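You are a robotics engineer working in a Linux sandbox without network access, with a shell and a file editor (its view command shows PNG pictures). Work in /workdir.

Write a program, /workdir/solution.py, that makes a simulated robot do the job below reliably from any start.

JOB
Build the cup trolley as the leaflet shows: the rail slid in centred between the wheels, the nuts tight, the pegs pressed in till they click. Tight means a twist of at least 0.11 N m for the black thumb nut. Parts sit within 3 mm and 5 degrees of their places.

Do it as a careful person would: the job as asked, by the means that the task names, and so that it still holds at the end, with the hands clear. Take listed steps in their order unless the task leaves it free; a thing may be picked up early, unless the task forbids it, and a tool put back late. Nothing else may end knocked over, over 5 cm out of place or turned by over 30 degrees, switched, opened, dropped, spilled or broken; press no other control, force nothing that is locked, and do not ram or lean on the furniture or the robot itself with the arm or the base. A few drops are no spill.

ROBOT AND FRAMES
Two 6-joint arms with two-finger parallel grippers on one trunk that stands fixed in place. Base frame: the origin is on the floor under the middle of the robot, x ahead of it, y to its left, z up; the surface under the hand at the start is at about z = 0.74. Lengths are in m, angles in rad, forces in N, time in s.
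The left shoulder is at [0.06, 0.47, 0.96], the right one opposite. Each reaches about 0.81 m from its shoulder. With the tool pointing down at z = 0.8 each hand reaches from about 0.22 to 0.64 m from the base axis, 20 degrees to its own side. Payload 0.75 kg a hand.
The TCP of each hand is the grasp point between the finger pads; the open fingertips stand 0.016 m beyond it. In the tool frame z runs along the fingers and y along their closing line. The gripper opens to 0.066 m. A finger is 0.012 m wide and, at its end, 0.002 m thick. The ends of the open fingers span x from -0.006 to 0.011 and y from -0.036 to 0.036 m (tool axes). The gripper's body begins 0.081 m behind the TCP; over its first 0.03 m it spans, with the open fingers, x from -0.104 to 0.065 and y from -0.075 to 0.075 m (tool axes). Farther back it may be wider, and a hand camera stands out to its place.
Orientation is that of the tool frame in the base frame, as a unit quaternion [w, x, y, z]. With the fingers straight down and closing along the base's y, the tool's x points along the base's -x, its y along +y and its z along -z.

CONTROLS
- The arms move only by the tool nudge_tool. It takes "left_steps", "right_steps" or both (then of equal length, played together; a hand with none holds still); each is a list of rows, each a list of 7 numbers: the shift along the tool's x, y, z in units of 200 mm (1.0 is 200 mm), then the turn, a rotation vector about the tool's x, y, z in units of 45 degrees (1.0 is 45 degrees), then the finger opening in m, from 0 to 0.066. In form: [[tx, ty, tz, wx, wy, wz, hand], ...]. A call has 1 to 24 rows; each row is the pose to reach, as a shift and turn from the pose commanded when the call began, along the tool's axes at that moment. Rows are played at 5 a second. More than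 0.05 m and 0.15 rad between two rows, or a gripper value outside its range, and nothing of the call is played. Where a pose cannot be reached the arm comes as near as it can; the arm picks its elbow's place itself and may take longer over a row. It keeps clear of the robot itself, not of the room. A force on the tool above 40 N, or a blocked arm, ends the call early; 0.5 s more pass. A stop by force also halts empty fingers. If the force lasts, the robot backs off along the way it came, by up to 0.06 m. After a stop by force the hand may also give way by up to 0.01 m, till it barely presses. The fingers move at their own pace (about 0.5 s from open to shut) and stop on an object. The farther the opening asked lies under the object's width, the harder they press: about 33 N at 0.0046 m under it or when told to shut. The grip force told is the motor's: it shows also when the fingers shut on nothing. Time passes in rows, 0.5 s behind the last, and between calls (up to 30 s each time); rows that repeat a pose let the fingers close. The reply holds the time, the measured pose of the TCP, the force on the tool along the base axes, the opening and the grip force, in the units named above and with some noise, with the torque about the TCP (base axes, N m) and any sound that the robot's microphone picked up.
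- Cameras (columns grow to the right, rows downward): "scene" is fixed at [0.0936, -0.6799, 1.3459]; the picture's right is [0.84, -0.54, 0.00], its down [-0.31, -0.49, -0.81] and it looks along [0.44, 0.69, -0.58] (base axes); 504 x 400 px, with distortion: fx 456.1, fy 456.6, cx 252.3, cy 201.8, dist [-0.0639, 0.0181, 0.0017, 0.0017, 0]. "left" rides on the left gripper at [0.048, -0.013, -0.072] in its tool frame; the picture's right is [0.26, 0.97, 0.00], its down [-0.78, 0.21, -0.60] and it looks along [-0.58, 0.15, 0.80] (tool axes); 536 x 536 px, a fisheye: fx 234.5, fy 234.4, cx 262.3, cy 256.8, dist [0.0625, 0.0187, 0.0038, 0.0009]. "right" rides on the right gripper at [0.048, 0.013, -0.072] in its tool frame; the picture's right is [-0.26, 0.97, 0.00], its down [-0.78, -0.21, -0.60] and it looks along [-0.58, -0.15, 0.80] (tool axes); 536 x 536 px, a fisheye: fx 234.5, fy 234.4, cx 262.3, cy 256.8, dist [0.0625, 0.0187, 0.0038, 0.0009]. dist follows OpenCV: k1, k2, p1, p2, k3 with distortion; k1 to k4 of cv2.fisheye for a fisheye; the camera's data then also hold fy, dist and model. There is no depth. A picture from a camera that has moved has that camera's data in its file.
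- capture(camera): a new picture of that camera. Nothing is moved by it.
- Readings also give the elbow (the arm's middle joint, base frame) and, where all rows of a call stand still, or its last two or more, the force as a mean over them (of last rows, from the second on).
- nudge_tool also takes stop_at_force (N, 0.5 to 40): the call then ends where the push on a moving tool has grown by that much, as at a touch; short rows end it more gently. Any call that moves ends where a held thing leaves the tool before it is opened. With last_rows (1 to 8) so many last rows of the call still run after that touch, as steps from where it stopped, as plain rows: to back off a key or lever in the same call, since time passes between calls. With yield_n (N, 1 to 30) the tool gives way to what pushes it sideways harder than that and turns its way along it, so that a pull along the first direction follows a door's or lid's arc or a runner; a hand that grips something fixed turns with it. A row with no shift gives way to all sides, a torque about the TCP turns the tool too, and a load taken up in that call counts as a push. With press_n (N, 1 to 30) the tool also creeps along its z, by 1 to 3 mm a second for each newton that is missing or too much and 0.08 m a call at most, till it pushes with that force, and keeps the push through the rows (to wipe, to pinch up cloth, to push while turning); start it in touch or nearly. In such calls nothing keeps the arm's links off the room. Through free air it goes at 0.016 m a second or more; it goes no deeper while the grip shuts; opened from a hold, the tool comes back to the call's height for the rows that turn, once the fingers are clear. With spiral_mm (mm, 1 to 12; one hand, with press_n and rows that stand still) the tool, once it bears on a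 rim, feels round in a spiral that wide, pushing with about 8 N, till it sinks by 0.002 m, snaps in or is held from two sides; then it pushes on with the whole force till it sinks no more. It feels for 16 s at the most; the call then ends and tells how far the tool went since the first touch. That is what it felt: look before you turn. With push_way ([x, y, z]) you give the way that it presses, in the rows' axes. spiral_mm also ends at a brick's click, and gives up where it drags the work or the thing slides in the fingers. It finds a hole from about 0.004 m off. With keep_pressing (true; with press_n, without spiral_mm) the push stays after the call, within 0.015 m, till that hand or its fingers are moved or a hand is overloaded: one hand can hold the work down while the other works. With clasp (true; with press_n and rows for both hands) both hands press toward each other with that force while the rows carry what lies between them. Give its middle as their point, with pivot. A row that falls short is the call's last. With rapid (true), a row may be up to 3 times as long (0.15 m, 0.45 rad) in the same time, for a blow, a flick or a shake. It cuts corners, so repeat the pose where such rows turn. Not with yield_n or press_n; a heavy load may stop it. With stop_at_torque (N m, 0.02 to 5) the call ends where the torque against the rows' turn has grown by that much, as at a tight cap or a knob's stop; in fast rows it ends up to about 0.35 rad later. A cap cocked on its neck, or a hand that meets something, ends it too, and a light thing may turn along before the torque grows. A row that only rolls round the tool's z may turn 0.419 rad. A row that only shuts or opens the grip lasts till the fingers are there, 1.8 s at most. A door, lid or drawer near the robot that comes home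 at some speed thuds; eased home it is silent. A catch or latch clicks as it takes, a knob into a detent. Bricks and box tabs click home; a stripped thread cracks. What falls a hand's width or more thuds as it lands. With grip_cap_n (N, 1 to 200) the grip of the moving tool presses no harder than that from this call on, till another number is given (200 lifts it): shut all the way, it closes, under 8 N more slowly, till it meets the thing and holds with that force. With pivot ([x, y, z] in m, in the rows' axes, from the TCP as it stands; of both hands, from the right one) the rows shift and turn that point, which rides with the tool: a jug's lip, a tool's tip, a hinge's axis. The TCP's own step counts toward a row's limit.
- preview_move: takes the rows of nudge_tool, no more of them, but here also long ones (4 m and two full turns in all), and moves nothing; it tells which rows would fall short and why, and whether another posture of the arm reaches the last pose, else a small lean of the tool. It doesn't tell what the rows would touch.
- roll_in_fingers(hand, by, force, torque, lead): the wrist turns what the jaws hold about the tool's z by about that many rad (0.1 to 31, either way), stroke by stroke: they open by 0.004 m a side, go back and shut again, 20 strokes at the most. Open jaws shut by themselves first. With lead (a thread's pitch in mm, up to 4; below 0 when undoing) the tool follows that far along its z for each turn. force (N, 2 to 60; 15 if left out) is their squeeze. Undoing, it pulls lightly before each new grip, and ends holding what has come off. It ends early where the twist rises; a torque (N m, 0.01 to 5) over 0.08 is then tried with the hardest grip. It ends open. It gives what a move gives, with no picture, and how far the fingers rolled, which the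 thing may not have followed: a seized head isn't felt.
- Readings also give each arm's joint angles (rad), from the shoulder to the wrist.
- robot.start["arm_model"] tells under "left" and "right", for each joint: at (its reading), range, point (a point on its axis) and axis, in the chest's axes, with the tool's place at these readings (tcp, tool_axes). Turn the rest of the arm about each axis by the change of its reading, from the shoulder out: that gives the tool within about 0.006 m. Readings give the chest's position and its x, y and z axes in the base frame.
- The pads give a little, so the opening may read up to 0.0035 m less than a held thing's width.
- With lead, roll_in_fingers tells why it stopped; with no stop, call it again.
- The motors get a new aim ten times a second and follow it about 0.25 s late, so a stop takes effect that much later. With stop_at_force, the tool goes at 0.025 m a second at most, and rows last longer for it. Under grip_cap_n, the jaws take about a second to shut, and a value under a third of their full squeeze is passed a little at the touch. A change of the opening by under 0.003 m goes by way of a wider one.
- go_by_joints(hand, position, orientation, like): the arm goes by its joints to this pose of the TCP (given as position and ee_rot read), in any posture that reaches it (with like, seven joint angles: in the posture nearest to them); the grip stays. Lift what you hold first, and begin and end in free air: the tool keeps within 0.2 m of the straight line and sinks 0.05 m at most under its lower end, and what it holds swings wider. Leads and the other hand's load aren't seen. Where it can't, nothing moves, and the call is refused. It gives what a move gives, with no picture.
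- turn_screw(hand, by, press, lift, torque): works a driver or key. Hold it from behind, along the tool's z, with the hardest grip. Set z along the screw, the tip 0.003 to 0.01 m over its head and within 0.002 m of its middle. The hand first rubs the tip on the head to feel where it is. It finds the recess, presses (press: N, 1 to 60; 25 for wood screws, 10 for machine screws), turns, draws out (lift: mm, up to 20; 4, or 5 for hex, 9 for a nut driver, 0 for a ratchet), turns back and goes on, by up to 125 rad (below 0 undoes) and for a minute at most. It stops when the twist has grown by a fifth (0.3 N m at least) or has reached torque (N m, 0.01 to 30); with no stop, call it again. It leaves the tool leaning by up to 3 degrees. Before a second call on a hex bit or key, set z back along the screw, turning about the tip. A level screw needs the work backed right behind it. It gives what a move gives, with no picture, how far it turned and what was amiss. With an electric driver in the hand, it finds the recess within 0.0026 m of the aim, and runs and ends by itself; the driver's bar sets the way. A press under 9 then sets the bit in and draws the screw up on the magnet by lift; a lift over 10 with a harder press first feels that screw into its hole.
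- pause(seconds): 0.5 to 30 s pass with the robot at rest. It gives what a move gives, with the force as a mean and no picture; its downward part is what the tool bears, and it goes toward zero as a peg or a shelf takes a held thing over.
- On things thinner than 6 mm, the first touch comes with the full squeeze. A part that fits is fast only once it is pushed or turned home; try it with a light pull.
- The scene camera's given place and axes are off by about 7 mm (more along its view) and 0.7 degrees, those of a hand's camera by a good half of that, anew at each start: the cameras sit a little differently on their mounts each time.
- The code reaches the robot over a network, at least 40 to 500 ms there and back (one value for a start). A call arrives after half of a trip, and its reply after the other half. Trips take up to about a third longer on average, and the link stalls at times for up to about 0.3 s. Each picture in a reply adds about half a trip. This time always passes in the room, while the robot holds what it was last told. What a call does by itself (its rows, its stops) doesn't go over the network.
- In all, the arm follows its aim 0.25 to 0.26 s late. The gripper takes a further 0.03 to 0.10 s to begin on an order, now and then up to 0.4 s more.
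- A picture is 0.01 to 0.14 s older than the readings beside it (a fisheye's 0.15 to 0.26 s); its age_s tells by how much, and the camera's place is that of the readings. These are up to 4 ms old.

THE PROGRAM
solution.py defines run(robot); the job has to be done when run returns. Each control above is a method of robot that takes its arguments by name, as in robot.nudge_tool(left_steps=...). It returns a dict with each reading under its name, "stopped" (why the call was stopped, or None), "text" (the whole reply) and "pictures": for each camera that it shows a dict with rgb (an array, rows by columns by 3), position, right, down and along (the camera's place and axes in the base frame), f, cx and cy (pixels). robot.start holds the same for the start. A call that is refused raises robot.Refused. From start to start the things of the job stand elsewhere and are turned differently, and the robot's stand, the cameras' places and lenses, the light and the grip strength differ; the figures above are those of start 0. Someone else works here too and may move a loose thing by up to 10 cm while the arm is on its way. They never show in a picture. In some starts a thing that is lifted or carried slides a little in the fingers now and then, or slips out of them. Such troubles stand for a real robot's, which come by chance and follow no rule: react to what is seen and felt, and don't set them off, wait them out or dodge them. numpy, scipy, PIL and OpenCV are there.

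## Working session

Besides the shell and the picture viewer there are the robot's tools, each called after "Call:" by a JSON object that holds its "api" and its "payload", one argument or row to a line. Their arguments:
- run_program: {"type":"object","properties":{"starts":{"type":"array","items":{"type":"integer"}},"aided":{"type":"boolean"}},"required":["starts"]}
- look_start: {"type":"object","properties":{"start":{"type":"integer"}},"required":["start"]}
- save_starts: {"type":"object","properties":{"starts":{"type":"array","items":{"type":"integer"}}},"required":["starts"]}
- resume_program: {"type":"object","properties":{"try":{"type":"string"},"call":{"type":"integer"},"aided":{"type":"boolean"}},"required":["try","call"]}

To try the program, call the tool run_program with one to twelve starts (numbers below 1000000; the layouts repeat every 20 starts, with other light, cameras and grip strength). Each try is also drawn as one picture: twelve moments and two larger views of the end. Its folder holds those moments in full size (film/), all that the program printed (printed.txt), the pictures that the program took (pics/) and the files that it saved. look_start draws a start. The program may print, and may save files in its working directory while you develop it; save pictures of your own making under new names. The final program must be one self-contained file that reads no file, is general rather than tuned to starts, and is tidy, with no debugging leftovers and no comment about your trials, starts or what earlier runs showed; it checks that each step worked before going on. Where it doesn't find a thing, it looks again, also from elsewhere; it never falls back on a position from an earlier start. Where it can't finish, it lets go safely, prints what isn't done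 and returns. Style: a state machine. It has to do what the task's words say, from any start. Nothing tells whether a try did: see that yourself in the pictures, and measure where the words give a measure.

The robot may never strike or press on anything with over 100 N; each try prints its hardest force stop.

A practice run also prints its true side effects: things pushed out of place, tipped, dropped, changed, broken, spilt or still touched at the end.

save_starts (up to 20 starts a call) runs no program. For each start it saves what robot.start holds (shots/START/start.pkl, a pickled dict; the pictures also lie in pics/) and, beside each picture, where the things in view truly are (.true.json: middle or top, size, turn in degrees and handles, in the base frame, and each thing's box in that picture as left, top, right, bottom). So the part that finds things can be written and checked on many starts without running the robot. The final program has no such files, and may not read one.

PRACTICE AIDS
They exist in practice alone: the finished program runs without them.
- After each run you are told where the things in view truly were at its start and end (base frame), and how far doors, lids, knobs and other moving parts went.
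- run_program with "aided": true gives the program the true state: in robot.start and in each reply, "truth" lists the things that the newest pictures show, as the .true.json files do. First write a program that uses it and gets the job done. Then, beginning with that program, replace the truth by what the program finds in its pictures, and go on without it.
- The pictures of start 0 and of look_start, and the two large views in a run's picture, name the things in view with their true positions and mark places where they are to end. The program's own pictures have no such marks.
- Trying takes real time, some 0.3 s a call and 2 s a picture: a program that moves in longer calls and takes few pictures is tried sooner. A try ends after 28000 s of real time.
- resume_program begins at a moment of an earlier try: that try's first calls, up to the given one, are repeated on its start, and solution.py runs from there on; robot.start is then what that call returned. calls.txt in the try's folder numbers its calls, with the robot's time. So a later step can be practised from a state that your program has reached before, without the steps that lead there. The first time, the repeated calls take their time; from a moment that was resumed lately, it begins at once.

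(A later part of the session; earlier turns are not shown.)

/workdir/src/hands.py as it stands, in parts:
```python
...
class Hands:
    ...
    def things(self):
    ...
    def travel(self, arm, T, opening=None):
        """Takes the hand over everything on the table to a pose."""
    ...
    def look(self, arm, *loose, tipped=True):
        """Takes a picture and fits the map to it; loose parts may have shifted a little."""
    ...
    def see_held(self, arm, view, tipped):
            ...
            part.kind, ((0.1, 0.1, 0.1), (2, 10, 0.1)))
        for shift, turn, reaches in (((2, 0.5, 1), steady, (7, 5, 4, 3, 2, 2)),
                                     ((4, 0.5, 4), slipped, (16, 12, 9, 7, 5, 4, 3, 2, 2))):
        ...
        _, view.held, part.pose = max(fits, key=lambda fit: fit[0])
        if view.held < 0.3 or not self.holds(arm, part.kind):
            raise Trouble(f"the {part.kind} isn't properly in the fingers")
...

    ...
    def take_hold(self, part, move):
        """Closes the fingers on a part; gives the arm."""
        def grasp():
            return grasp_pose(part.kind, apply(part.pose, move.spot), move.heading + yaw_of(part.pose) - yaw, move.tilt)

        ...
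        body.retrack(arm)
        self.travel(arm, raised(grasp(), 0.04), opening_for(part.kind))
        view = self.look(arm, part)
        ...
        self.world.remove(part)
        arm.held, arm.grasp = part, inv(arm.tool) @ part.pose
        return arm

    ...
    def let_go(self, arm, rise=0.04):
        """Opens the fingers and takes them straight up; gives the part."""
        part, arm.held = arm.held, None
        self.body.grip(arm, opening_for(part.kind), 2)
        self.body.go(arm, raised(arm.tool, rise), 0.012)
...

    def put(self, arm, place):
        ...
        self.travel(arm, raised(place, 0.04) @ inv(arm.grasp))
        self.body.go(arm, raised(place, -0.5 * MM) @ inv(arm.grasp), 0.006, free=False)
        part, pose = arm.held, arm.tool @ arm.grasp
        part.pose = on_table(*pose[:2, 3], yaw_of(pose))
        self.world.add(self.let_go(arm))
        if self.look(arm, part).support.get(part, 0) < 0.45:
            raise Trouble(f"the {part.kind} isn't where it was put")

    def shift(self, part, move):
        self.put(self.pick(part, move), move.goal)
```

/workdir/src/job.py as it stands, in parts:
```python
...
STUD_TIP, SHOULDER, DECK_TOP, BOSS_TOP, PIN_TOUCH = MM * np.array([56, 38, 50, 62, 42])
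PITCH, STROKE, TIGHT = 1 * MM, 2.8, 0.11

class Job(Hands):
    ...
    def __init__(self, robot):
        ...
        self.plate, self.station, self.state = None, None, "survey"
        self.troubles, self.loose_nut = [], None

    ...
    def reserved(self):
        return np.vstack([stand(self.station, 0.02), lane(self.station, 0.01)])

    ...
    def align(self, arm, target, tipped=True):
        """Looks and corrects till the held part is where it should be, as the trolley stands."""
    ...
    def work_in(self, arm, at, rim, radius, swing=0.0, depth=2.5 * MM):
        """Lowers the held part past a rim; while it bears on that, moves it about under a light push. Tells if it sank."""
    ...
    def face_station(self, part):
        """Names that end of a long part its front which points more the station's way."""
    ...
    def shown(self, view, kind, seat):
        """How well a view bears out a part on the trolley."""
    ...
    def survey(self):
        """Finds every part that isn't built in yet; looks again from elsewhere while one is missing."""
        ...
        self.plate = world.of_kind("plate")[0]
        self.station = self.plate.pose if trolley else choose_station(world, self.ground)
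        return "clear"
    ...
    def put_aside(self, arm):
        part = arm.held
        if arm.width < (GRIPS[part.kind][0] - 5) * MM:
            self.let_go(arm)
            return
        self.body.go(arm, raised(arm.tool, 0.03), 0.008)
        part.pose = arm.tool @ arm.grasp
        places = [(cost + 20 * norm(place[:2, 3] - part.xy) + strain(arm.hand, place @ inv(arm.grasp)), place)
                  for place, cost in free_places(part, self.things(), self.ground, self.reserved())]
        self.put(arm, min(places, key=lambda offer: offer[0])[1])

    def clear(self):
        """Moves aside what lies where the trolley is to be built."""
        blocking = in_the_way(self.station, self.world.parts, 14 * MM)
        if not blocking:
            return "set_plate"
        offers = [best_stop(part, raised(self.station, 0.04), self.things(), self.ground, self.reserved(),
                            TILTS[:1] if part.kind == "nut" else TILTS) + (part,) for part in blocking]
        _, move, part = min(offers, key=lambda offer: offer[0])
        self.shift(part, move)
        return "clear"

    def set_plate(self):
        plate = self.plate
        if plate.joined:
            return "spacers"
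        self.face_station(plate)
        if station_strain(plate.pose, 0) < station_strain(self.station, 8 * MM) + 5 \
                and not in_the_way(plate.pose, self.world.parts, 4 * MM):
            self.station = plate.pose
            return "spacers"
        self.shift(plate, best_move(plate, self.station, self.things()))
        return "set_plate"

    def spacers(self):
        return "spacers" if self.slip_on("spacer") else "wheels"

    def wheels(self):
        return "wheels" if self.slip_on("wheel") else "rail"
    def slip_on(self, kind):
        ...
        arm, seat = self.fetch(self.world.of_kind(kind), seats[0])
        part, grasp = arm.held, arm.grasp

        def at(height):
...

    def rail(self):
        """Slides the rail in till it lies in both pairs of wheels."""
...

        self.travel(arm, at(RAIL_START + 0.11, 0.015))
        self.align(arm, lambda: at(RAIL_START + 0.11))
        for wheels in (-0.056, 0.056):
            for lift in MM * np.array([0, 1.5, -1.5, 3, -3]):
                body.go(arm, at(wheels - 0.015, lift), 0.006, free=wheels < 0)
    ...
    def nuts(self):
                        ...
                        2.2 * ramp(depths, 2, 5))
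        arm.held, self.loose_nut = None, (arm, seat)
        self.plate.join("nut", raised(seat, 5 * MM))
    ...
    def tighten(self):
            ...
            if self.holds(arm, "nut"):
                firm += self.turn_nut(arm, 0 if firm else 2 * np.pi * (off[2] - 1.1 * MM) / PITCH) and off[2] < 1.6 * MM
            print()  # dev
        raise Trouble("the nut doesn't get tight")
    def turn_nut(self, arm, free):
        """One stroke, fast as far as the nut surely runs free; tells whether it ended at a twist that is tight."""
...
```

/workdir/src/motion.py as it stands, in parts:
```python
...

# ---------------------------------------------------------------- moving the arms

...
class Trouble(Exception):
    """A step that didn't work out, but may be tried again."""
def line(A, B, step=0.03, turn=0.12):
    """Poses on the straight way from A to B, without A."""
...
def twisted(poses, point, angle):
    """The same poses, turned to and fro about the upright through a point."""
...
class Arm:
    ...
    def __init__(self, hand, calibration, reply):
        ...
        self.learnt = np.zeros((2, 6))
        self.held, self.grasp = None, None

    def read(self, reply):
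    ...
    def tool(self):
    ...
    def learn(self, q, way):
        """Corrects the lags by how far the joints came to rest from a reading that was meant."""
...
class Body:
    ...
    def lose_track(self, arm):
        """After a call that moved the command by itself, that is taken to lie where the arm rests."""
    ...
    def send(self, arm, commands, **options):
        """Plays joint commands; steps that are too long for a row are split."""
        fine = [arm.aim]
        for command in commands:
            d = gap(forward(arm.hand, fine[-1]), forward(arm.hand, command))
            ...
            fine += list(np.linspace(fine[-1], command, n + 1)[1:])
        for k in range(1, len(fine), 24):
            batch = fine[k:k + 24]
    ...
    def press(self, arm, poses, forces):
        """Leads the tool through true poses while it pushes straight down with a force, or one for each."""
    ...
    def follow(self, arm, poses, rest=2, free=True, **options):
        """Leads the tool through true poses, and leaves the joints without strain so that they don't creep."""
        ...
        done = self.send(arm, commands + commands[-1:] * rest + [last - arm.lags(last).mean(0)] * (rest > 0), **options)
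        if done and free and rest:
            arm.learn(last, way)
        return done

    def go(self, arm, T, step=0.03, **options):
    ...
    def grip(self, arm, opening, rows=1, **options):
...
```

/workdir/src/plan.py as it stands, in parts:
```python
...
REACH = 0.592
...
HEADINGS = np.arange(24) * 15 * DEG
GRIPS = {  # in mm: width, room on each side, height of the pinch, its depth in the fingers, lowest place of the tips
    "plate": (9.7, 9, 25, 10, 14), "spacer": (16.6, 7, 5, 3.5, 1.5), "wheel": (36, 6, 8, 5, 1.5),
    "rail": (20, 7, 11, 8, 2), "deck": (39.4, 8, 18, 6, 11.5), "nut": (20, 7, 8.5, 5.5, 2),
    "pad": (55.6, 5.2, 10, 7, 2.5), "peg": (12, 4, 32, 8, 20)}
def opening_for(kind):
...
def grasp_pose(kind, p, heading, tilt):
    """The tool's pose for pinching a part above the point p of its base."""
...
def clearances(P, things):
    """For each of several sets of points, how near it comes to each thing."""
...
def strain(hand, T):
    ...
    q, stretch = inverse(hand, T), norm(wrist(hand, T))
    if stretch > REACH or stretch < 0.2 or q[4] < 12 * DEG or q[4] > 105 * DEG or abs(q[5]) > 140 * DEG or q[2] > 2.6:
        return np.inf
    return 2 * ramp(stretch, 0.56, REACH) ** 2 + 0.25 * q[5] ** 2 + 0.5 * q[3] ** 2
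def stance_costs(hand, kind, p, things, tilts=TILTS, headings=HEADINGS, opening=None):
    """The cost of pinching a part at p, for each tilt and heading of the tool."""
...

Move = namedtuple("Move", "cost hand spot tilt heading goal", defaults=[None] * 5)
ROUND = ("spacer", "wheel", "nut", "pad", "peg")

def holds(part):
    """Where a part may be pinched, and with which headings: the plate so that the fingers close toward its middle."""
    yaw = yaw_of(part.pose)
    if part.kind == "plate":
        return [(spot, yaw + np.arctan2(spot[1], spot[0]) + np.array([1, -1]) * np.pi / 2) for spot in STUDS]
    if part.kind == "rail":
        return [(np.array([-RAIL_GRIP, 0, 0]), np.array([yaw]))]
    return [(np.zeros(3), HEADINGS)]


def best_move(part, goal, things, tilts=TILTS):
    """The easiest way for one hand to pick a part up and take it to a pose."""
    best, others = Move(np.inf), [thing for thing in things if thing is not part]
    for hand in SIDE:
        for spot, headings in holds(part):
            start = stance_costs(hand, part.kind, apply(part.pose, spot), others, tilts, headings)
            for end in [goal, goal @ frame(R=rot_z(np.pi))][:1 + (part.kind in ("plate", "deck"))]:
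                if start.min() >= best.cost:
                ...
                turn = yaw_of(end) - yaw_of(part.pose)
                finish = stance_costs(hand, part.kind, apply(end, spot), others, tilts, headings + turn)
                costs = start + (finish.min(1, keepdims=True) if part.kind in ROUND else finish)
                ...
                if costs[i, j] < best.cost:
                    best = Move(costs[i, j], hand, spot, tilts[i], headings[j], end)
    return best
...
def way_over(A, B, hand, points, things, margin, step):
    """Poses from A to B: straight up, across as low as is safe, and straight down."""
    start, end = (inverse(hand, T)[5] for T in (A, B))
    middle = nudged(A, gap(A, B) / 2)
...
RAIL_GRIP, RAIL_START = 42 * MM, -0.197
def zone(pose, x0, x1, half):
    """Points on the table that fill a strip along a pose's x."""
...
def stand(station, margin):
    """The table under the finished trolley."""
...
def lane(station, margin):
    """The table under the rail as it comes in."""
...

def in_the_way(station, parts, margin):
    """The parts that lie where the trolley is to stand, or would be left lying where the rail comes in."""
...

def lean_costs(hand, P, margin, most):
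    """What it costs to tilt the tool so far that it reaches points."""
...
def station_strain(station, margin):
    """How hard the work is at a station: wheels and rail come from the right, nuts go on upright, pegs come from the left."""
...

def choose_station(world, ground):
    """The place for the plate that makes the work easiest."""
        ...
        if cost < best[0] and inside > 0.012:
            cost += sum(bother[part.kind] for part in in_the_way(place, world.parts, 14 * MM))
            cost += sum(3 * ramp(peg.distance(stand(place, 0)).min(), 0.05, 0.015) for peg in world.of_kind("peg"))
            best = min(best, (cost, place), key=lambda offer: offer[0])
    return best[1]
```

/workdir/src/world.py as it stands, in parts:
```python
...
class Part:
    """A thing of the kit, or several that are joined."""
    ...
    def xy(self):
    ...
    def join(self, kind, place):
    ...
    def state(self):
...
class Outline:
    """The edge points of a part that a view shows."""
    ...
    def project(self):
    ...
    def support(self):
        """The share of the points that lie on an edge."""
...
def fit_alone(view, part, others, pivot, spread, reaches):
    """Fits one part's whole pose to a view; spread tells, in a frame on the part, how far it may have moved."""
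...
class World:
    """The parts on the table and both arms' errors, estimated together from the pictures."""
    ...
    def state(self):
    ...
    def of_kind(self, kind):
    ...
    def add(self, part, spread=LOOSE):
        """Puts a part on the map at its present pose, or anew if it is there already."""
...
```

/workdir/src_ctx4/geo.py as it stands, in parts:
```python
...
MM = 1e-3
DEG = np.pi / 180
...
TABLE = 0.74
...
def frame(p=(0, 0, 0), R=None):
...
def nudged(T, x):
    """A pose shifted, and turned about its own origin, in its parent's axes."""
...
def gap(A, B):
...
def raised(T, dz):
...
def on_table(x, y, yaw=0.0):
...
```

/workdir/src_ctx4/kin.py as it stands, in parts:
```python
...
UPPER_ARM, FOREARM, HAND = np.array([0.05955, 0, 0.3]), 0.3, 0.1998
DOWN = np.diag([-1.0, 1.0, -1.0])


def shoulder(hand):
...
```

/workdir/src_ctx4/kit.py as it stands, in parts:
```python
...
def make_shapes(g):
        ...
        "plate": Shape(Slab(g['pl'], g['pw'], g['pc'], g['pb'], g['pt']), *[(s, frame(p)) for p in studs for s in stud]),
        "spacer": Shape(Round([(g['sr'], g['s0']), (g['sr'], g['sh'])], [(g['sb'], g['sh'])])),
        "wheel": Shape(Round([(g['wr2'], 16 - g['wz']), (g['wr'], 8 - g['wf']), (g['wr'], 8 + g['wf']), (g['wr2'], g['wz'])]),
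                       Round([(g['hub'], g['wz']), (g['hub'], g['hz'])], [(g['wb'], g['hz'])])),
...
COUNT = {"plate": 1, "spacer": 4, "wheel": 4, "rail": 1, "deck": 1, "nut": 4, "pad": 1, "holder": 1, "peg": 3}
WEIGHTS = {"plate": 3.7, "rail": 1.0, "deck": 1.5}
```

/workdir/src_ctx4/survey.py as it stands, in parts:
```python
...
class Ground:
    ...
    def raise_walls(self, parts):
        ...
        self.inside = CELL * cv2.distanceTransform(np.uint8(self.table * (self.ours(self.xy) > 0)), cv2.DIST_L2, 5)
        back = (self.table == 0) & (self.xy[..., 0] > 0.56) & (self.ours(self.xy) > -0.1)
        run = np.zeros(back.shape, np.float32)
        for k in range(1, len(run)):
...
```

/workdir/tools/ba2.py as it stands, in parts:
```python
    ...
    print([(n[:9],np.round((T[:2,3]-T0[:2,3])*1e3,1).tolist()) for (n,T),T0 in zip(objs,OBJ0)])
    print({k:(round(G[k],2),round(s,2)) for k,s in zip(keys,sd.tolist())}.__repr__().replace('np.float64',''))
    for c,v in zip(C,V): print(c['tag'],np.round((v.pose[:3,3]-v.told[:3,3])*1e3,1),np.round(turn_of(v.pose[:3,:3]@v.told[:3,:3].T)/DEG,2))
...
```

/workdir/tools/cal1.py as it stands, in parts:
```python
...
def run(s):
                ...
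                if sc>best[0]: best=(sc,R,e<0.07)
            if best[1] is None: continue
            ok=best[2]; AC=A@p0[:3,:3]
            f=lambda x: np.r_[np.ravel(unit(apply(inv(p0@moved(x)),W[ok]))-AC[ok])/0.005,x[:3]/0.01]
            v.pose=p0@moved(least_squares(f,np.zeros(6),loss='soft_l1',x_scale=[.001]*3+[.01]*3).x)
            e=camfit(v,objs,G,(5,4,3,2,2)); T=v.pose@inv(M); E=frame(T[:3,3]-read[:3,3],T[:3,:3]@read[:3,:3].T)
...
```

```bash
cd /workdir; cat > tools/held2.py <<'EOF'
from cal6 import *
import itertools
kind=sys.argv[1]; runs=sys.argv[2:]
ims=[]
for run in runs:
    LL=[L for L in looks(run) if L['held'] and L['held'][0]==kind]
    last=-99
    for L in LL:
        first=L['n']-last>16; last=L['n']
        if not first: continue
        v=mkview(L); part=Part(kind,L['held'][1]); s0=Outline(v,part).support(); p0=part.pose; px0=Outline(v,part).project()[0]
        pinch=v.tool@frame((3.5*MM,0,(16-GRIPS[kind][3])*MM)); best=[]
        for dx,dz in itertools.product((-2,0,2),(-2,0,2)):
            sh=np.r_[v.tool[:3,:3]@np.array([dx,0,dz])*MM,0,0,0]
            part.pose=nudged(p0,sh); s=fit_alone(v,part,[],nudged(pinch,sh),np.r_[np.array((2,0.5,1))*MM,np.array((0.1,0.1,0.1))*DEG],(3,2,2))
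            best.append((s,part.pose))
        s,part.pose=max(best,key=lambda b:b[0]); o=Outline(v,part); px=o.project()[0]
        im=crop(v,px.mean(0),40 if kind!='wheel' else 60,3 if kind!='wheel' else 2,[px0,px],gamma=0.75)
        cv2.putText(im,f"{run[-2:]}:{L['n']} {s0:.2f}>{s:.2f} {v.tool[:3,:3].T@gap(p0,part.pose)[:3]/MM}",(2,12),0,0.38,(0,255,255),1); ims.append(im)
grid(ims[:24],6,'/tmp/a.png')
EOF
cd tools; python held2.py spacer 024_start20 024_start22 024_start24 024_start25
```

```text
(no output)
```

View /tmp/a.png

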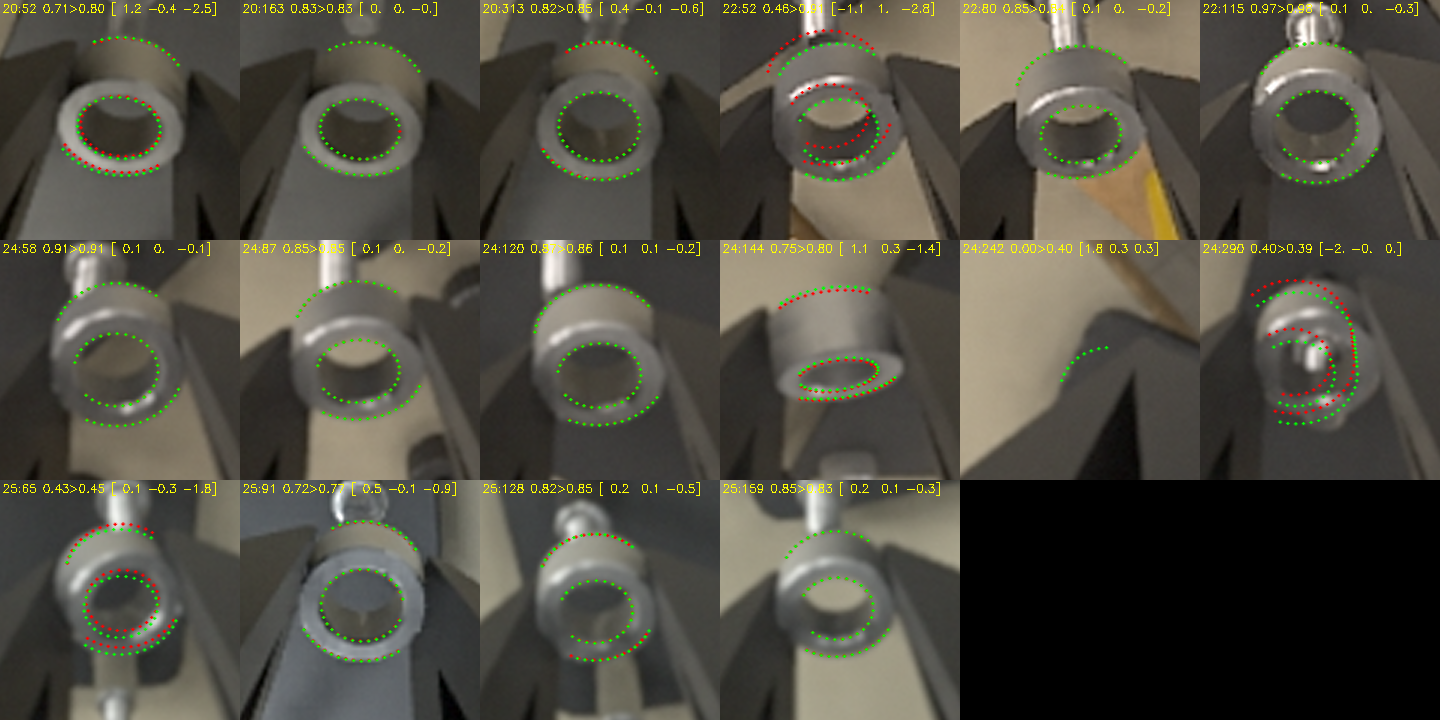

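```bash
cd /workdir; python - <<'EOF'
def edit(p,*pairs):
    s=open(p).read()
    for a,b in pairs:
        if isinstance(a,tuple):
            i=s.index(a[0]); j=s.index(a[1],i) if a[1] else len(s); s=s[:i]+b+s[j:]
        else:
            assert s.count(a)==1,(p,a,s.count(a)); s=s.replace(a,b)
    open(p,'w').write(s)
open('tools/ed.py','w').write('''def edit(p,*pairs):
    p='/workdir/'+p; s=open(p).read()
    for a,b in pairs:
        if isinstance(a,tuple):
            i=s.index(a[0]); j=s.index(a[1],i) if a[1] else len(s); s=s[:i]+b+s[j:]
        else:
            assert s.count(a)==1,(p,a,s.count(a)); s=s.replace(a,b)
    open(p,'w').write(s)
''')
edit('src/kit.py',
 ('''[(g['sb'], g['sh'])])),
        "wheel"''','''[(g['sb'], g['sh']), (g['sr'], g['sh'])])),
        "spacer top": Shape(Round([], [(g['sb'], g['sh']), (g['sr'], g['sh'])])),
        "wheel"'''),
 ('WEIGHTS = {"plate": 3.7, "rail"','WEIGHTS = {"rail"'))
edit('src/kin.py',
 ('''DOWN = np.diag([-1.0, 1.0, -1.0])
''','''DOWN = np.diag([-1.0, 1.0, -1.0])
LIMITS = DEG * np.array([(-170, -100, 26, -170, 5, -170), (170, 68, 170, 170, 120, 170)])
'''))
edit('src/motion.py',
 (('        fine = [arm.aim]\n','        for k in range(1, len(fine), 24)'),'''        fine, ahead = [arm.aim], list(np.clip(commands, *LIMITS))
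        while ahead:
            d = gap(forward(arm.hand, fine[-1]), forward(arm.hand, ahead[0]))
            if norm(d[:3]) > 0.047 or norm(d[3:]) > 0.142 or np.abs(ahead[0] - fine[-1]).max() > 0.3:
                ahead.insert(0, (fine[-1] + ahead[0]) / 2)
            else:
                fine.append(ahead.pop(0))
'''),
 ('''        if done and free and rest:
            arm.learn(last, way)
''','''        if done and free and np.abs(arm.q - last).max() > 0.04:
            print("   lost track", (arm.q - last) / MM)  # dev
            self.lose_track(arm)
        elif done and free and rest:
            arm.learn(last, way)
'''))
edit('src/survey.py',
 ('''        back = (self.table == 0) & (self.xy[..., 0] > 0.56) & (self.ours(self.xy) > -0.1)
''','''        before = self.table[np.abs(self.xy[:, 0, 0] - 0.42) < 0.14].mean(0) > 0.6
        back = (self.table == 0) & (self.xy[..., 0] > 0.56) & (self.ours(self.xy) > -0.1) & (before | (self.xy[..., 1] > 0))
'''))
edit('src/plan.py',
 ('"plate": (9.7, 9, 25, 10, 14)','"plate": (57.9, 4, 47, 7, 40)'),
 ('''    if stretch > REACH or stretch < 0.2 or q[4] < 12 * DEG or q[4] > 105 * DEG or abs(q[5]) > 140 * DEG or q[2] > 2.6:
''','''    if not 0.2 < stretch < REACH or q[1] > 66 * DEG or not 12 * DEG < q[4] < 105 * DEG or abs(q[5]) > 140 * DEG:
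'''),
 ('''with which headings: the plate so that the fingers close toward its middle."""''','''with which headings; the plate across the two studs at one end."""'''),
 ('''        return [(spot, yaw + np.arctan2(spot[1], spot[0]) + np.array([1, -1]) * np.pi / 2) for spot in STUDS]
''','''        return [(spot * (1, 0, 0), yaw + np.array([0, np.pi])) for spot in STUDS[::2]]
'''),
 ('''[:1 + (part.kind in ("plate", "deck"))]''','''[:1 + (part.kind == "deck")]'''),
 (('    start, end = (inverse(hand, T)[5]','# ------'),'''    start, end = inverse(hand, A), inverse(hand, B)
    n = 2 + int(max(norm(B[:3, 3] - A[:3, 3]) / step, np.abs(end - start).max() / (3.5 * step)))
    across = [frame(p, forward(hand, q)[:3, :3]) for p, q in zip(np.linspace(A[:3, 3], B[:3, 3], n), np.linspace(start, end, n))]
    for height in np.arange(min(A[2, 3], B[2, 3]), TABLE + 0.3, 0.01):
        level = [raised(T, max(0, height - T[2, 3])) for T in across]
        P = np.array([apply(T, points) for T in level])
        P = np.vstack([P, (P[1:] + P[:-1]) / 2])
        if min(clearances(P, things).min(), P[..., 2].min() - TABLE) > margin:
            break
    return line(A, level[0], step) + level[1:] + line(level[-1], B, step)


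'''),
 (('def in_the_way','def lean_costs'),'''def slide_way(start, station):
    """The plate's poses as it slides to the station, turning as little as may be."""
    turn = wrapped(yaw_of(station) - yaw_of(start), np.pi)
    return line(start, on_table(*station[:2, 3], yaw_of(start) + turn), 0.012, 0.1)


def track(start, station, margin):
    """The table over which the plate slides."""
    under = zone(frame(), -0.075 - margin, 0.075 + margin, 0.042 + margin)
    return np.vstack([apply(T, under) for T in slide_way(start, station)])


def in_the_way(plate, station, parts, margin):
    """The parts that lie on the plate's way or where the trolley is to stand, or would be left where the rail comes in."""
    taken, feed = np.vstack([stand(station, margin), track(plate.pose, station, 0.7 * margin)]), lane(station, margin)

    def lies_on(part, P):
        P = P[norm(P[:, :2] - part.xy) < part.radius]
        return len(P) and part.distance(P).min() < 0

    return [part for part in parts if part.kind not in ("plate", "peg")
            and (lies_on(part, taken) or part.kind not in ("spacer", "wheel", "rail") and lies_on(part, feed))]


'''),
 ('def choose_station(world, ground):','def choose_station(plate, world, ground):'),
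 ('in_the_way(place, world.parts, 14 * MM))','in_the_way(plate, place, world.parts, 14 * MM))'),
 ('''    return best[1]
''' if open('src/plan.py').read().endswith('\n') else '    return best[1]','''    if best[1] is None:
        raise Trouble("there is no room to build the trolley")
    return best[1]
'''))
edit('src/hands.py',
 (('        for shift, turn, reaches in (((2, 0.5, 1), steady','        if view.held < 0.3'),'''        tries = [(x, (2, 0.5, 1), steady, (6, 5, 4, 3, 2, 2), 0.01 * abs(x)) for x in (0, -2, 2, -4, 4)]
        tries += [(x, (4, 0.5, 4), slipped, (16, 12, 9, 7, 5, 4, 3, 2, 2), 0.2) for x in (0, -4, 4)] * tipped
        for x, shift, turn, reaches, doubt in tries:
            aside = np.r_[view.tool[:3, 0] * x * MM, 0, 0, 0]
            part.pose = nudged(view.tool @ arm.grasp, aside)
            support = fit_alone(view, part, [], nudged(pinch, aside), np.r_[np.array(shift) * MM, np.array(turn) * DEG], reaches)
            fits.append((support - doubt, support, part.pose))
            if support > 0.8:
                break
        _, view.held, part.pose = max(fits, key=lambda fit: fit[0])
'''),
 ('''    def shift(self, part, move):
''','''    def slide(self, plate, move):
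        """Pulls the plate over the table, as it is too heavy to lift at arm's length."""
        arm = self.take_hold(plate, move)
        self.body.follow(arm, [T @ inv(arm.grasp) for T in slide_way(plate.pose, move.goal)], free=False)
        self.leave(arm)

    def shift(self, part, move):
'''),
 ('''free=False)
        part, pose = arm.held, arm.tool @ arm.grasp
''','''free=False)
        self.leave(arm)

    def leave(self, arm):
        """Lets go of a part that stands on the table, and looks where it is."""
        part, pose = arm.held, arm.tool @ arm.grasp
'''))
edit('src/job.py',
 ('np.vstack([stand(self.station, 0.02), lane(self.station, 0.01)])','np.vstack([stand(self.station, 0.02), lane(self.station, 0.01), track(self.plate.pose, self.station, 0.01)])'),
 ('choose_station(world, self.ground)','choose_station(self.plate, world, self.ground)'),
 ('in_the_way(self.station, self.world.parts, 14 * MM)','in_the_way(self.plate, self.station, self.world.parts, 14 * MM)'),
 (('    def set_plate(self):','    def spacers(self):'),'''    def set_plate(self):
        """Slides the plate to the station; in stages, if no hand can hold it all the way."""
        plate = self.plate
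        if plate.joined:
            return "spacers"
        self.face_station(plate)
        if station_strain(plate.pose, 0) < station_strain(self.station, 8 * MM) + 5 \\
                and not in_the_way(plate, plate.pose, self.world.parts, 4 * MM):
            self.station = plate.pose
            return "spacers"
        way = slide_way(plate.pose, self.station)
        moves = [best_move(plate, place, self.things()) for place in (way[-1], way[2 * len(way) // 3], way[len(way) // 3])]
        self.slide(plate, moves[np.argmin([move.cost + 8 * k for k, move in enumerate(moves)])])
        return "clear"

'''),
 (('        part, grasp = arm.held, arm.grasp\n','    def rail(self):'),'''        part = arm.held

        def at(height):
            return self.over(arm, seat, height)

        self.travel(arm, at(STUD_TIP + 12 * MM))
        self.align(arm, lambda: at(STUD_TIP + 5 * MM))
        for _ in range(4):
            body.go(arm, at(SHOULDER + 5 * MM), 0.005)
            self.align(arm, lambda: at(SHOULDER + 4 * MM), False)
            if self.work_in(arm, at, SHOULDER, 1.1 * MM, 6 * DEG):
                break
        else:
            raise Trouble(f"the {kind} doesn't go onto its axle")
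        for _ in range(3):
            body.go(arm, at(seat[2, 3] + 2 * MM), 0.004, free=False)
            felt = gap(at(seat[2, 3]), arm.tool)[2]
            print("   down", gap(at(seat[2, 3]), arm.tool)[:3] / MM)  # dev
            self.let_go(arm)
            view = self.look(arm, self.plate)
            support, over = max((self.shown(view, "spacer top" if kind == "spacer" else kind, raised(seat, z)), z)
                                for z in np.arange(-MM, max(felt, 0) + 3 * MM, 0.5 * MM))
            print(f"   seat {support:.2f} {over / MM:.1f}")  # dev
            if support < 0.3:
                break
            if over < 3 * MM:
                self.plate.join(kind, seat)
                return True
            body.go(arm, at(seat[2, 3] + over), 0.007)
            body.grip(arm, 0, 2)
            body.press(arm, twisted([arm.tool] * 8, apply(self.plate.pose, seat[:3, 3]), 15 * DEG), 3)
            arm.held = part
        raise Trouble(f"the {kind} isn't on its seat")

'''),
 ('MM * np.array([0, 1.5, -1.5, 3, -3])','MM * np.array([2, 3.5, 0.5, 5, -1])'),
 ('self.travel(arm, at(RAIL_START + 0.11, 0.015))\n        self.align(arm, lambda: at(RAIL_START + 0.11))','self.travel(arm, at(RAIL_START + 0.11, 0.015))\n        self.align(arm, lambda: at(RAIL_START + 0.11, 2 * MM))'),
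 ('self.troubles, self.loose_nut = [], None','self.troubles, self.loose_nut, self.turned = [], None, 0.0'),
 ('arm.held, self.loose_nut = None, (arm, seat)','arm.held, self.loose_nut, self.turned = None, (arm, seat), twists[-1] - twists[0]'),
 ('''                firm += self.turn_nut(arm, 0 if firm else 2 * np.pi * (off[2] - 1.1 * MM) / PITCH) and off[2] < 1.6 * MM
''','''                free = min(FREE_RUN - self.turned, 2 * np.pi * (off[2] - 0.8 * MM) / PITCH)
                firm += self.turn_nut(arm, free) and (off[2] < 1.6 * MM or self.turned > FREE_RUN)
                self.turned += arm.q[5] + STROKE
                print(f"turned {self.turned:.1f}", end="")  # dev
'''),
 ('PITCH, STROKE, TIGHT = 1 * MM, 2.8, 0.11','PITCH, FREE_RUN, STROKE, TIGHT = 1 * MM, 36.0, 2.8, 0.11'),
)
EOF
cat > tools/pl1.py <<'EOF'
from dbg import *
from du import alltruth
H=load(None,'024_start23',20)
for s in range(20):
    W=World(); T=alltruth(s)
    for t in T:
        k=NAME[t['name']]
        if k!='peg': W.add(Part(k,on_table(*t['centre'][:2],t['yaw']*DEG)))
    pegs=[t for t in T if 'peg' in t['name']]
    for t in pegs: W.add(Part('peg',on_table(*t['centre'][:2])))
    if len(pegs)==3: W.add(Part('holder',on_table(*np.mean([t['centre'][:2] for t in pegs],0),pegs[0]['yaw']*DEG)))
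    if not W.of_kind('plate'): continue
    plate=W.of_kind('plate')[0]; t0=time.time(); g=H.ground; g.inside=np.maximum(0,g.xy[...,0]-0.23)
    st=choose_station(plate,W,g); t1=time.time()-t0
    bl=in_the_way(plate,st,W.parts,14*MM); rest=[p for p in W.parts if p not in bl]
    way=slide_way(plate.pose,st); ms=[best_move(plate,pl,rest) for pl in (way[-1],way[2*len(way)//3],way[len(way)//3])]
    print(s,plate.state()*[1e3,1e3,1/DEG],'->',np.r_[st[:2,3]*1e3,yaw_of(st)/DEG],f'{station_strain(st,8*MM):.1f}',[p.kind for p in bl],[(round(m.cost,1),m.hand and m.hand[0],m.tilt and round(m.tilt/DEG)) for m in ms],f'{t1:.1f}s')
EOF
cd tools; python pl1.py | sed 's/np.float64//g'
```

```text
0 [455.  20. -63.] -> [340.  60.  70.] 7.7 ['nut'] [((0.3), 'l', (0.0)), ((0.2), 'l', (0.0)), ((0.1), 'l', (0.0))] 2.9s
1 [550. -51.  23.] -> [320.  30. 100.] 4.6 ['spacer', 'pad', 'nut'] [((1.0), 'r', 10), ((0.9), 'r', 10), ((0.8), 'r', 10)] 4.5s
2 [512. -41. -88.] -> [320.  40.  90.] 4.8 ['spacer', 'nut', 'nut'] [((1.5), 'r', 10), ((1.6), 'r', 10), ((1.6), 'r', 10)] 3.8s
3 [494.   4. -86.] -> [390.  80. 110.] 17.1 ['spacer', 'nut'] [((1.6), 'l', 10), ((1.6), 'l', 10), ((1.6), 'l', 10)] 5.9s
4 [ 531.  -60. -173.] -> [330.  40. 100.] 5.4 ['pad', 'nut'] [(inf, None, None), (inf, None, None), ((2.8), 'r', 10)] 3.3s
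5 [501. -38. -48.] -> [340.  50. 110.] 7.1 ['spacer', 'nut'] [((1.9), 'l', 18), ((1.9), 'l', 18), ((1.8), 'l', 18)] 3.7s
6 [ 516.  -93. -102.] -> [320.  30.  90.] 4.6 ['spacer', 'pad', 'nut'] [((0.2), 'r', (0.0)), ((0.2), 'r', (0.0)), ((0.2), 'r', (0.0))] 4.0s
7 [478.  52. 171.] -> [310.  50.  90.] 4.9 ['spacer', 'spacer'] [((0.2), 'l', (0.0)), ((0.1), 'l', (0.0)), ((0.1), 'l', (0.0))] 3.3s
8 [478. -96. -90.] -> [350.  50. 110.] 7.9 ['spacer', 'nut'] [((0.7), 'r', (0.0)), ((0.4), 'r', (0.0)), ((0.4), 'r', (0.0))] 3.8s
9 [443. -59. 171.] -> [380.  20.  70.] 11.8 ['nut'] [((0.3), 'r', (0.0)), ((0.3), 'r', (0.0)), ((0.4), 'r', (0.0))] 4.0s
10 [ 523. -121. -120.] -> [370. -50. 140.] 15.1 ['nut', 'nut'] [((0.7), 'r', (0.0)), ((0.5), 'r', (0.0)), ((0.3), 'r', (0.0))] 7.0s
11 [ 429.   26. -173.] -> [320.  30.  90.] 4.6 ['spacer', 'nut'] [((1.1), 'r', 10), ((1.0), 'r', 10), ((1.0), 'r', 10)] 3.0s
12 [ 473.  -45. -156.] -> [350.  50. 120.] 7.5 ['spacer', 'nut'] [(inf, None, None), (inf, None, None), ((0.8), 'r', (0.0))] 3.7s
13 [ 483. -122.  -91.] -> [320.  10.  90.] 8.1 ['nut'] [((0.3), 'r', (0.0)), ((0.3), 'r', (0.0)), ((0.4), 'r', (0.0))] 3.2s
14 [477. -96. -98.] -> [350.  50. 120.] 7.5 ['spacer', 'pad', 'nut'] [((1.2), 'r', 10), ((0.4), 'r', (0.0)), ((0.3), 'r', (0.0))] 4.8s
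15 [589. -73.  99.] -> [330.  40.  90.] 5.3 ['spacer', 'wheel', 'pad', 'nut', 'nut'] [(inf, None, None), (inf, None, None), (inf, None, None)] 6.8s
16 [450.  16. -41.] -> [340.  50. 100.] 7.0 [] [((0.1), 'l', (0.0)), ((0.0), 'l', (0.0)), ((0.0), 'l', (0.0))] 2.8s
17 [ 438. -264.  -93.] -> [320.  30.  90.] 4.6 ['spacer', 'wheel', 'pad', 'nut'] [((0.4), 'r', (0.0)), ((0.4), 'r', (0.0)), ((0.3), 'r', (0.0))] 5.8s
18 [ 325.  -29. -169.] -> [320.  30.  90.] 4.6 ['nut'] [((0.3), 'r', (0.0)), ((0.2), 'r', (0.0)), ((0.3), 'r', (0.0))] 2.7s
19 [ 514.  -20. -131.] -> [350.  40.  70.] 6.9 ['spacer', 'pad', 'nut', 'nut'] [((0.6), 'r', 10), ((0.6), 'r', 10), ((0.6), 'r', 10)] 5.4s
```

```bash
cd /workdir; cd tools; python - <<'EOF'
from ed import edit
edit('src/plan.py',
 ('"plate": (57.9, 4, 47, 7, 40), ','"plate": (57.9, 4, 47, 7, 40), "axle": (9.7, 9, 25, 10, 14),\n    '),
 ('"cost hand spot tilt heading goal", defaults=[None] * 5','"cost hand grip spot tilt heading goal", defaults=[None] * 6'),
 (('def holds(part):','def best_move'),'''def holds(part):
    """The grips, spots and headings for pinching a part; the plate across the two studs at one end, or by one axle."""
    yaw = yaw_of(part.pose)
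    if part.kind == "plate":
        return [("plate", spot * (1, 0, 0), yaw + np.array([0, np.pi])) for spot in STUDS[::2]] + [
            ("axle", spot, HEADINGS) for spot in STUDS]
    if part.kind == "rail":
        return [("rail", np.array([-RAIL_GRIP, 0, 0]), np.array([yaw]))]
    return [(part.kind, np.zeros(3), HEADINGS)]


'''),
 ('for spot, headings in holds(part):\n            start = stance_costs(hand, part.kind, apply(part.pose, spot), others, tilts, headings)',
  'for grip, spot, headings in holds(part):\n            start = stance_costs(hand, grip, apply(part.pose, spot), others, tilts, headings) + 25 * (grip == "axle")'),
 ('finish = stance_costs(hand, part.kind, apply(end','finish = stance_costs(hand, grip, apply(end'),
 ('Move(costs[i, j], hand, spot,','Move(costs[i, j], hand, grip, spot,'))
edit('src/hands.py',
 ('grasp_pose(part.kind, apply(part.pose, move.spot)','grasp_pose(move.grip, apply(part.pose, move.spot)'),
 ('raised(grasp(), 0.04), opening_for(part.kind))','raised(grasp(), 0.04), opening_for(move.grip))'),
 ('arm.held, arm.grasp = part, inv(arm.tool) @ part.pose','arm.held, arm.grip, arm.grasp = part, move.grip, inv(arm.tool) @ part.pose'),
 ('self.body.grip(arm, opening_for(part.kind), 2)','self.body.grip(arm, opening_for(arm.grip), 2)'))
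edit('src/motion.py',('self.held, self.grasp = None, None','self.held, self.grip, self.grasp = None, None, None'))
edit('src/job.py',
 ('''        self.slide(plate, moves[np.argmin([move.cost + 8 * k for k, move in enumerate(moves)])])
''','''        self.slide(plate, moves[np.argmin([move.cost + (-3 if move.grip == "axle" else 6) * k for k, move in enumerate(moves)])])
'''),
 ('''        if arm.width < (GRIPS[part.kind][0] - 5) * MM:''','''        if part is self.plate or not self.holds(arm, part.kind):'''))
EOF
python pl1.py | sed 's/np.float64//g' | sed -n '5p;13p;16p'
```

```text
4 [ 531.  -60. -173.] -> [330.  40. 100.] 5.4 ['pad', 'nut'] [((27.6), 'r', 10), ((25.9), 'r', 10), ((2.8), 'r', 10)] 3.3s
12 [ 473.  -45. -156.] -> [350.  50. 120.] 7.5 ['spacer', 'nut'] [((27.1), 'r', 10), ((25.9), 'r', 10), ((0.8), 'r', (0.0))] 3.4s
15 [589. -73.  99.] -> [330.  40.  90.] 5.3 ['spacer', 'wheel', 'pad', 'nut', 'nut'] [((27.0), 'r', 18), ((26.9), 'r', 18), ((26.8), 'r', 18)] 6.0s
```

```bash
cd /workdir; grep "^  T" runs/024_start22/log.txt | tail -4 | cut -c1-700; python - <<'EOF'
import sys; sys.path.insert(0,'/workdir/tools')
from dbg import *
C=calls('024_start22')
for n,(name,kw,r) in enumerate(C):
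    if n>790 and not isinstance(r,str) and r.get('truth'):
        print(n,len(r['truth']),[(np.round(t['centre'],4).tolist(),t['tilt']) for t in r['truth'] if 'peg' in t['name']])
print(r.keys())
EOF
```

```text
  T plate[310,69,28]y-87t0 spacer[287,12,16]y-130t0 wheel[339,14,29]y104t0 spacer[282,123,16]y115t0 wheel[287,12,29]y167t0 spacer[333,126,16]y-58t0 wheel[281,123,29]y-24t0 spacer[339,14,16]y137t0 wheel[333,126,29]y-78t0 rail[310,68,28]y-87t0 deck[310,69,50]y93t0 pad[311,69,59]y-110t0 nut[287,12,57]y-49t0 nut[282,123,57]y40t0 nut[333,126,57]y21t0 nut[338,14,57]y19t0
  T plate[310,69,28]y-87t0 spacer[287,12,16]y-130t0 wheel[339,14,29]y104t0 spacer[282,123,16]y115t0 wheel[287,12,29]y167t0 spacer[333,126,16]y-58t0 wheel[281,123,29]y-24t0 spacer[339,14,16]y137t0 wheel[333,126,29]y-78t0 rail[310,68,28]y-87t0 deck[310,69,50]y93t0 pad[311,69,59]y-110t0 nut[287,12,57]y-49t0 nut[282,123,57]y40t0 nut[333,126,57]y21t0 nut[338,14,57]y19t0
  T plate[310,69,28]y-87t0 spacer[287,12,16]y-130t0 wheel[339,14,29]y104t0 spacer[282,123,16]y115t0 wheel[287,12,29]y167t0 spacer[333,126,16]y-58t0 wheel[281,123,29]y-24t0 spacer[339,14,16]y137t0 wheel[333,126,29]y-78t0 rail[310,68,28]y-87t0 deck[310,69,50]y93t0 pad[311,69,59]y-110t0 nut[287,12,57]y-49t0 nut[282,123,57]y40t0 nut[333,126,57]y21t0 nut[338,14,57]y19t0
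  T plate[310,69,28]y-87t0 spacer[287,12,16]y-130t0 wheel[339,14,29]y104t0 spacer[282,123,16]y115t0 wheel[287,12,29]y167t0 spacer[333,126,16]y-58t0 wheel[281,123,29]y-24t0 spacer[339,14,16]y137t0 wheel[333,126,29]y-78t0 rail[310,68,28]y-87t0 deck[310,69,50]y93t0 pad[311,69,59]y-110t0 nut[287,12,57]y-49t0 nut[282,123,57]y40t0 nut[333,126,57]y21t0 nut[338,14,57]y19t0
791 16 []
792 16 []
793 16 []
794 16 [([0.378, 0.222, 0.774], 0)]
795 16 [([0.378, 0.222, 0.774], 0)]
796 16 [([0.378, 0.222, 0.774], 0)]
797 16 [([0.378, 0.222, 0.774], 0)]
798 16 [([0.377, 0.223, 0.774], 0)]
799 16 [([0.377, 0.223, 0.774], 0)]
800 16 [([0.377, 0.223, 0.774], 0)]
801 16 [([0.377, 0.223, 0.774], 0)]
802 16 [([0.377, 0.223, 0.774], 0)]
803 16 [([0.377, 0.223, 0.774], 0)]
804 16 [([0.377, 0.223, 0.774], 0)]
805 16 [([0.377, 0.223, 0.774], 0)]
806 16 [([0.377, 0.223, 0.774], 0)]
807 16 [([0.377, 0.223, 0.774], 0)]
808 16 [([0.377, 0.223, 0.774], 0)]
809 16 [([0.377, 0.223, 0.774], 0)]
810 16 [([0.377, 0.223, 0.774], 0)]
811 16 [([0.377, 0.223, 0.774], 0)]
812 16 [([0.377, 0.223, 0.774], 0)]
813 16 [([0.377, 0.223, 0.774], 0)]
814 16 [([0.377, 0.223, 0.774], 0)]
815 16 [([0.377, 0.223, 0.774], 0)]
816 16 [([0.377, 0.223, 0.774], 0)]
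817 16 [([0.377, 0.223, 0.774], 0)]
818 16 [([0.377, 0.223, 0.774], 0)]
819 16 [([0.377, 0.223, 0.774], 0)]
820 16 [([0.377, 0.223, 0.774], 0)]
821 16 [([0.377, 0.223, 0.774], 0)]
822 16 []
823 16 []
824 16 []
825 16 []
826 16 []
827 16 []
828 16 []
829 16 []
830 16 []
831 16 []
832 16 []
833 16 []
834 16 []
835 16 []
836 16 []
837 16 []
838 16 []
839 16 []
840 16 []
841 16 []
842 16 []
843 16 []
844 16 []
845 16 []
846 16 []
847 16 []
848 16 []
849 16 []
850 16 []
851 16 []
852 16 []
853 16 []
854 16 []
855 16 []
856 16 []
857 16 []
858 16 []
859 16 []
860 16 []
861 16 []
862 16 []
863 16 []
864 16 []
865 16 []
866 16 []
867 16 []
868 16 []
869 16 []
870 16 []
871 16 []
872 16 []
873 16 []
874 16 []
875 16 []
876 16 []
dict_keys(['stopped', 'text', 'clock', 'left_position', 'left_ee_rot', 'left_wrist_force', 'left_moment', 'left_grip_width', 'left_grasp_force', 'left_joint angles', 'left_elbow', 'right_position', 'right_ee_rot', 'right_wrist_force', 'right_moment', 'right_grip_width', 'right_grasp_force', 'right_joint angles', 'right_elbow', "left joints allow a turn about the tool's z of", 'chest position', 'chest axes', 'truth', 'pictures'])
```

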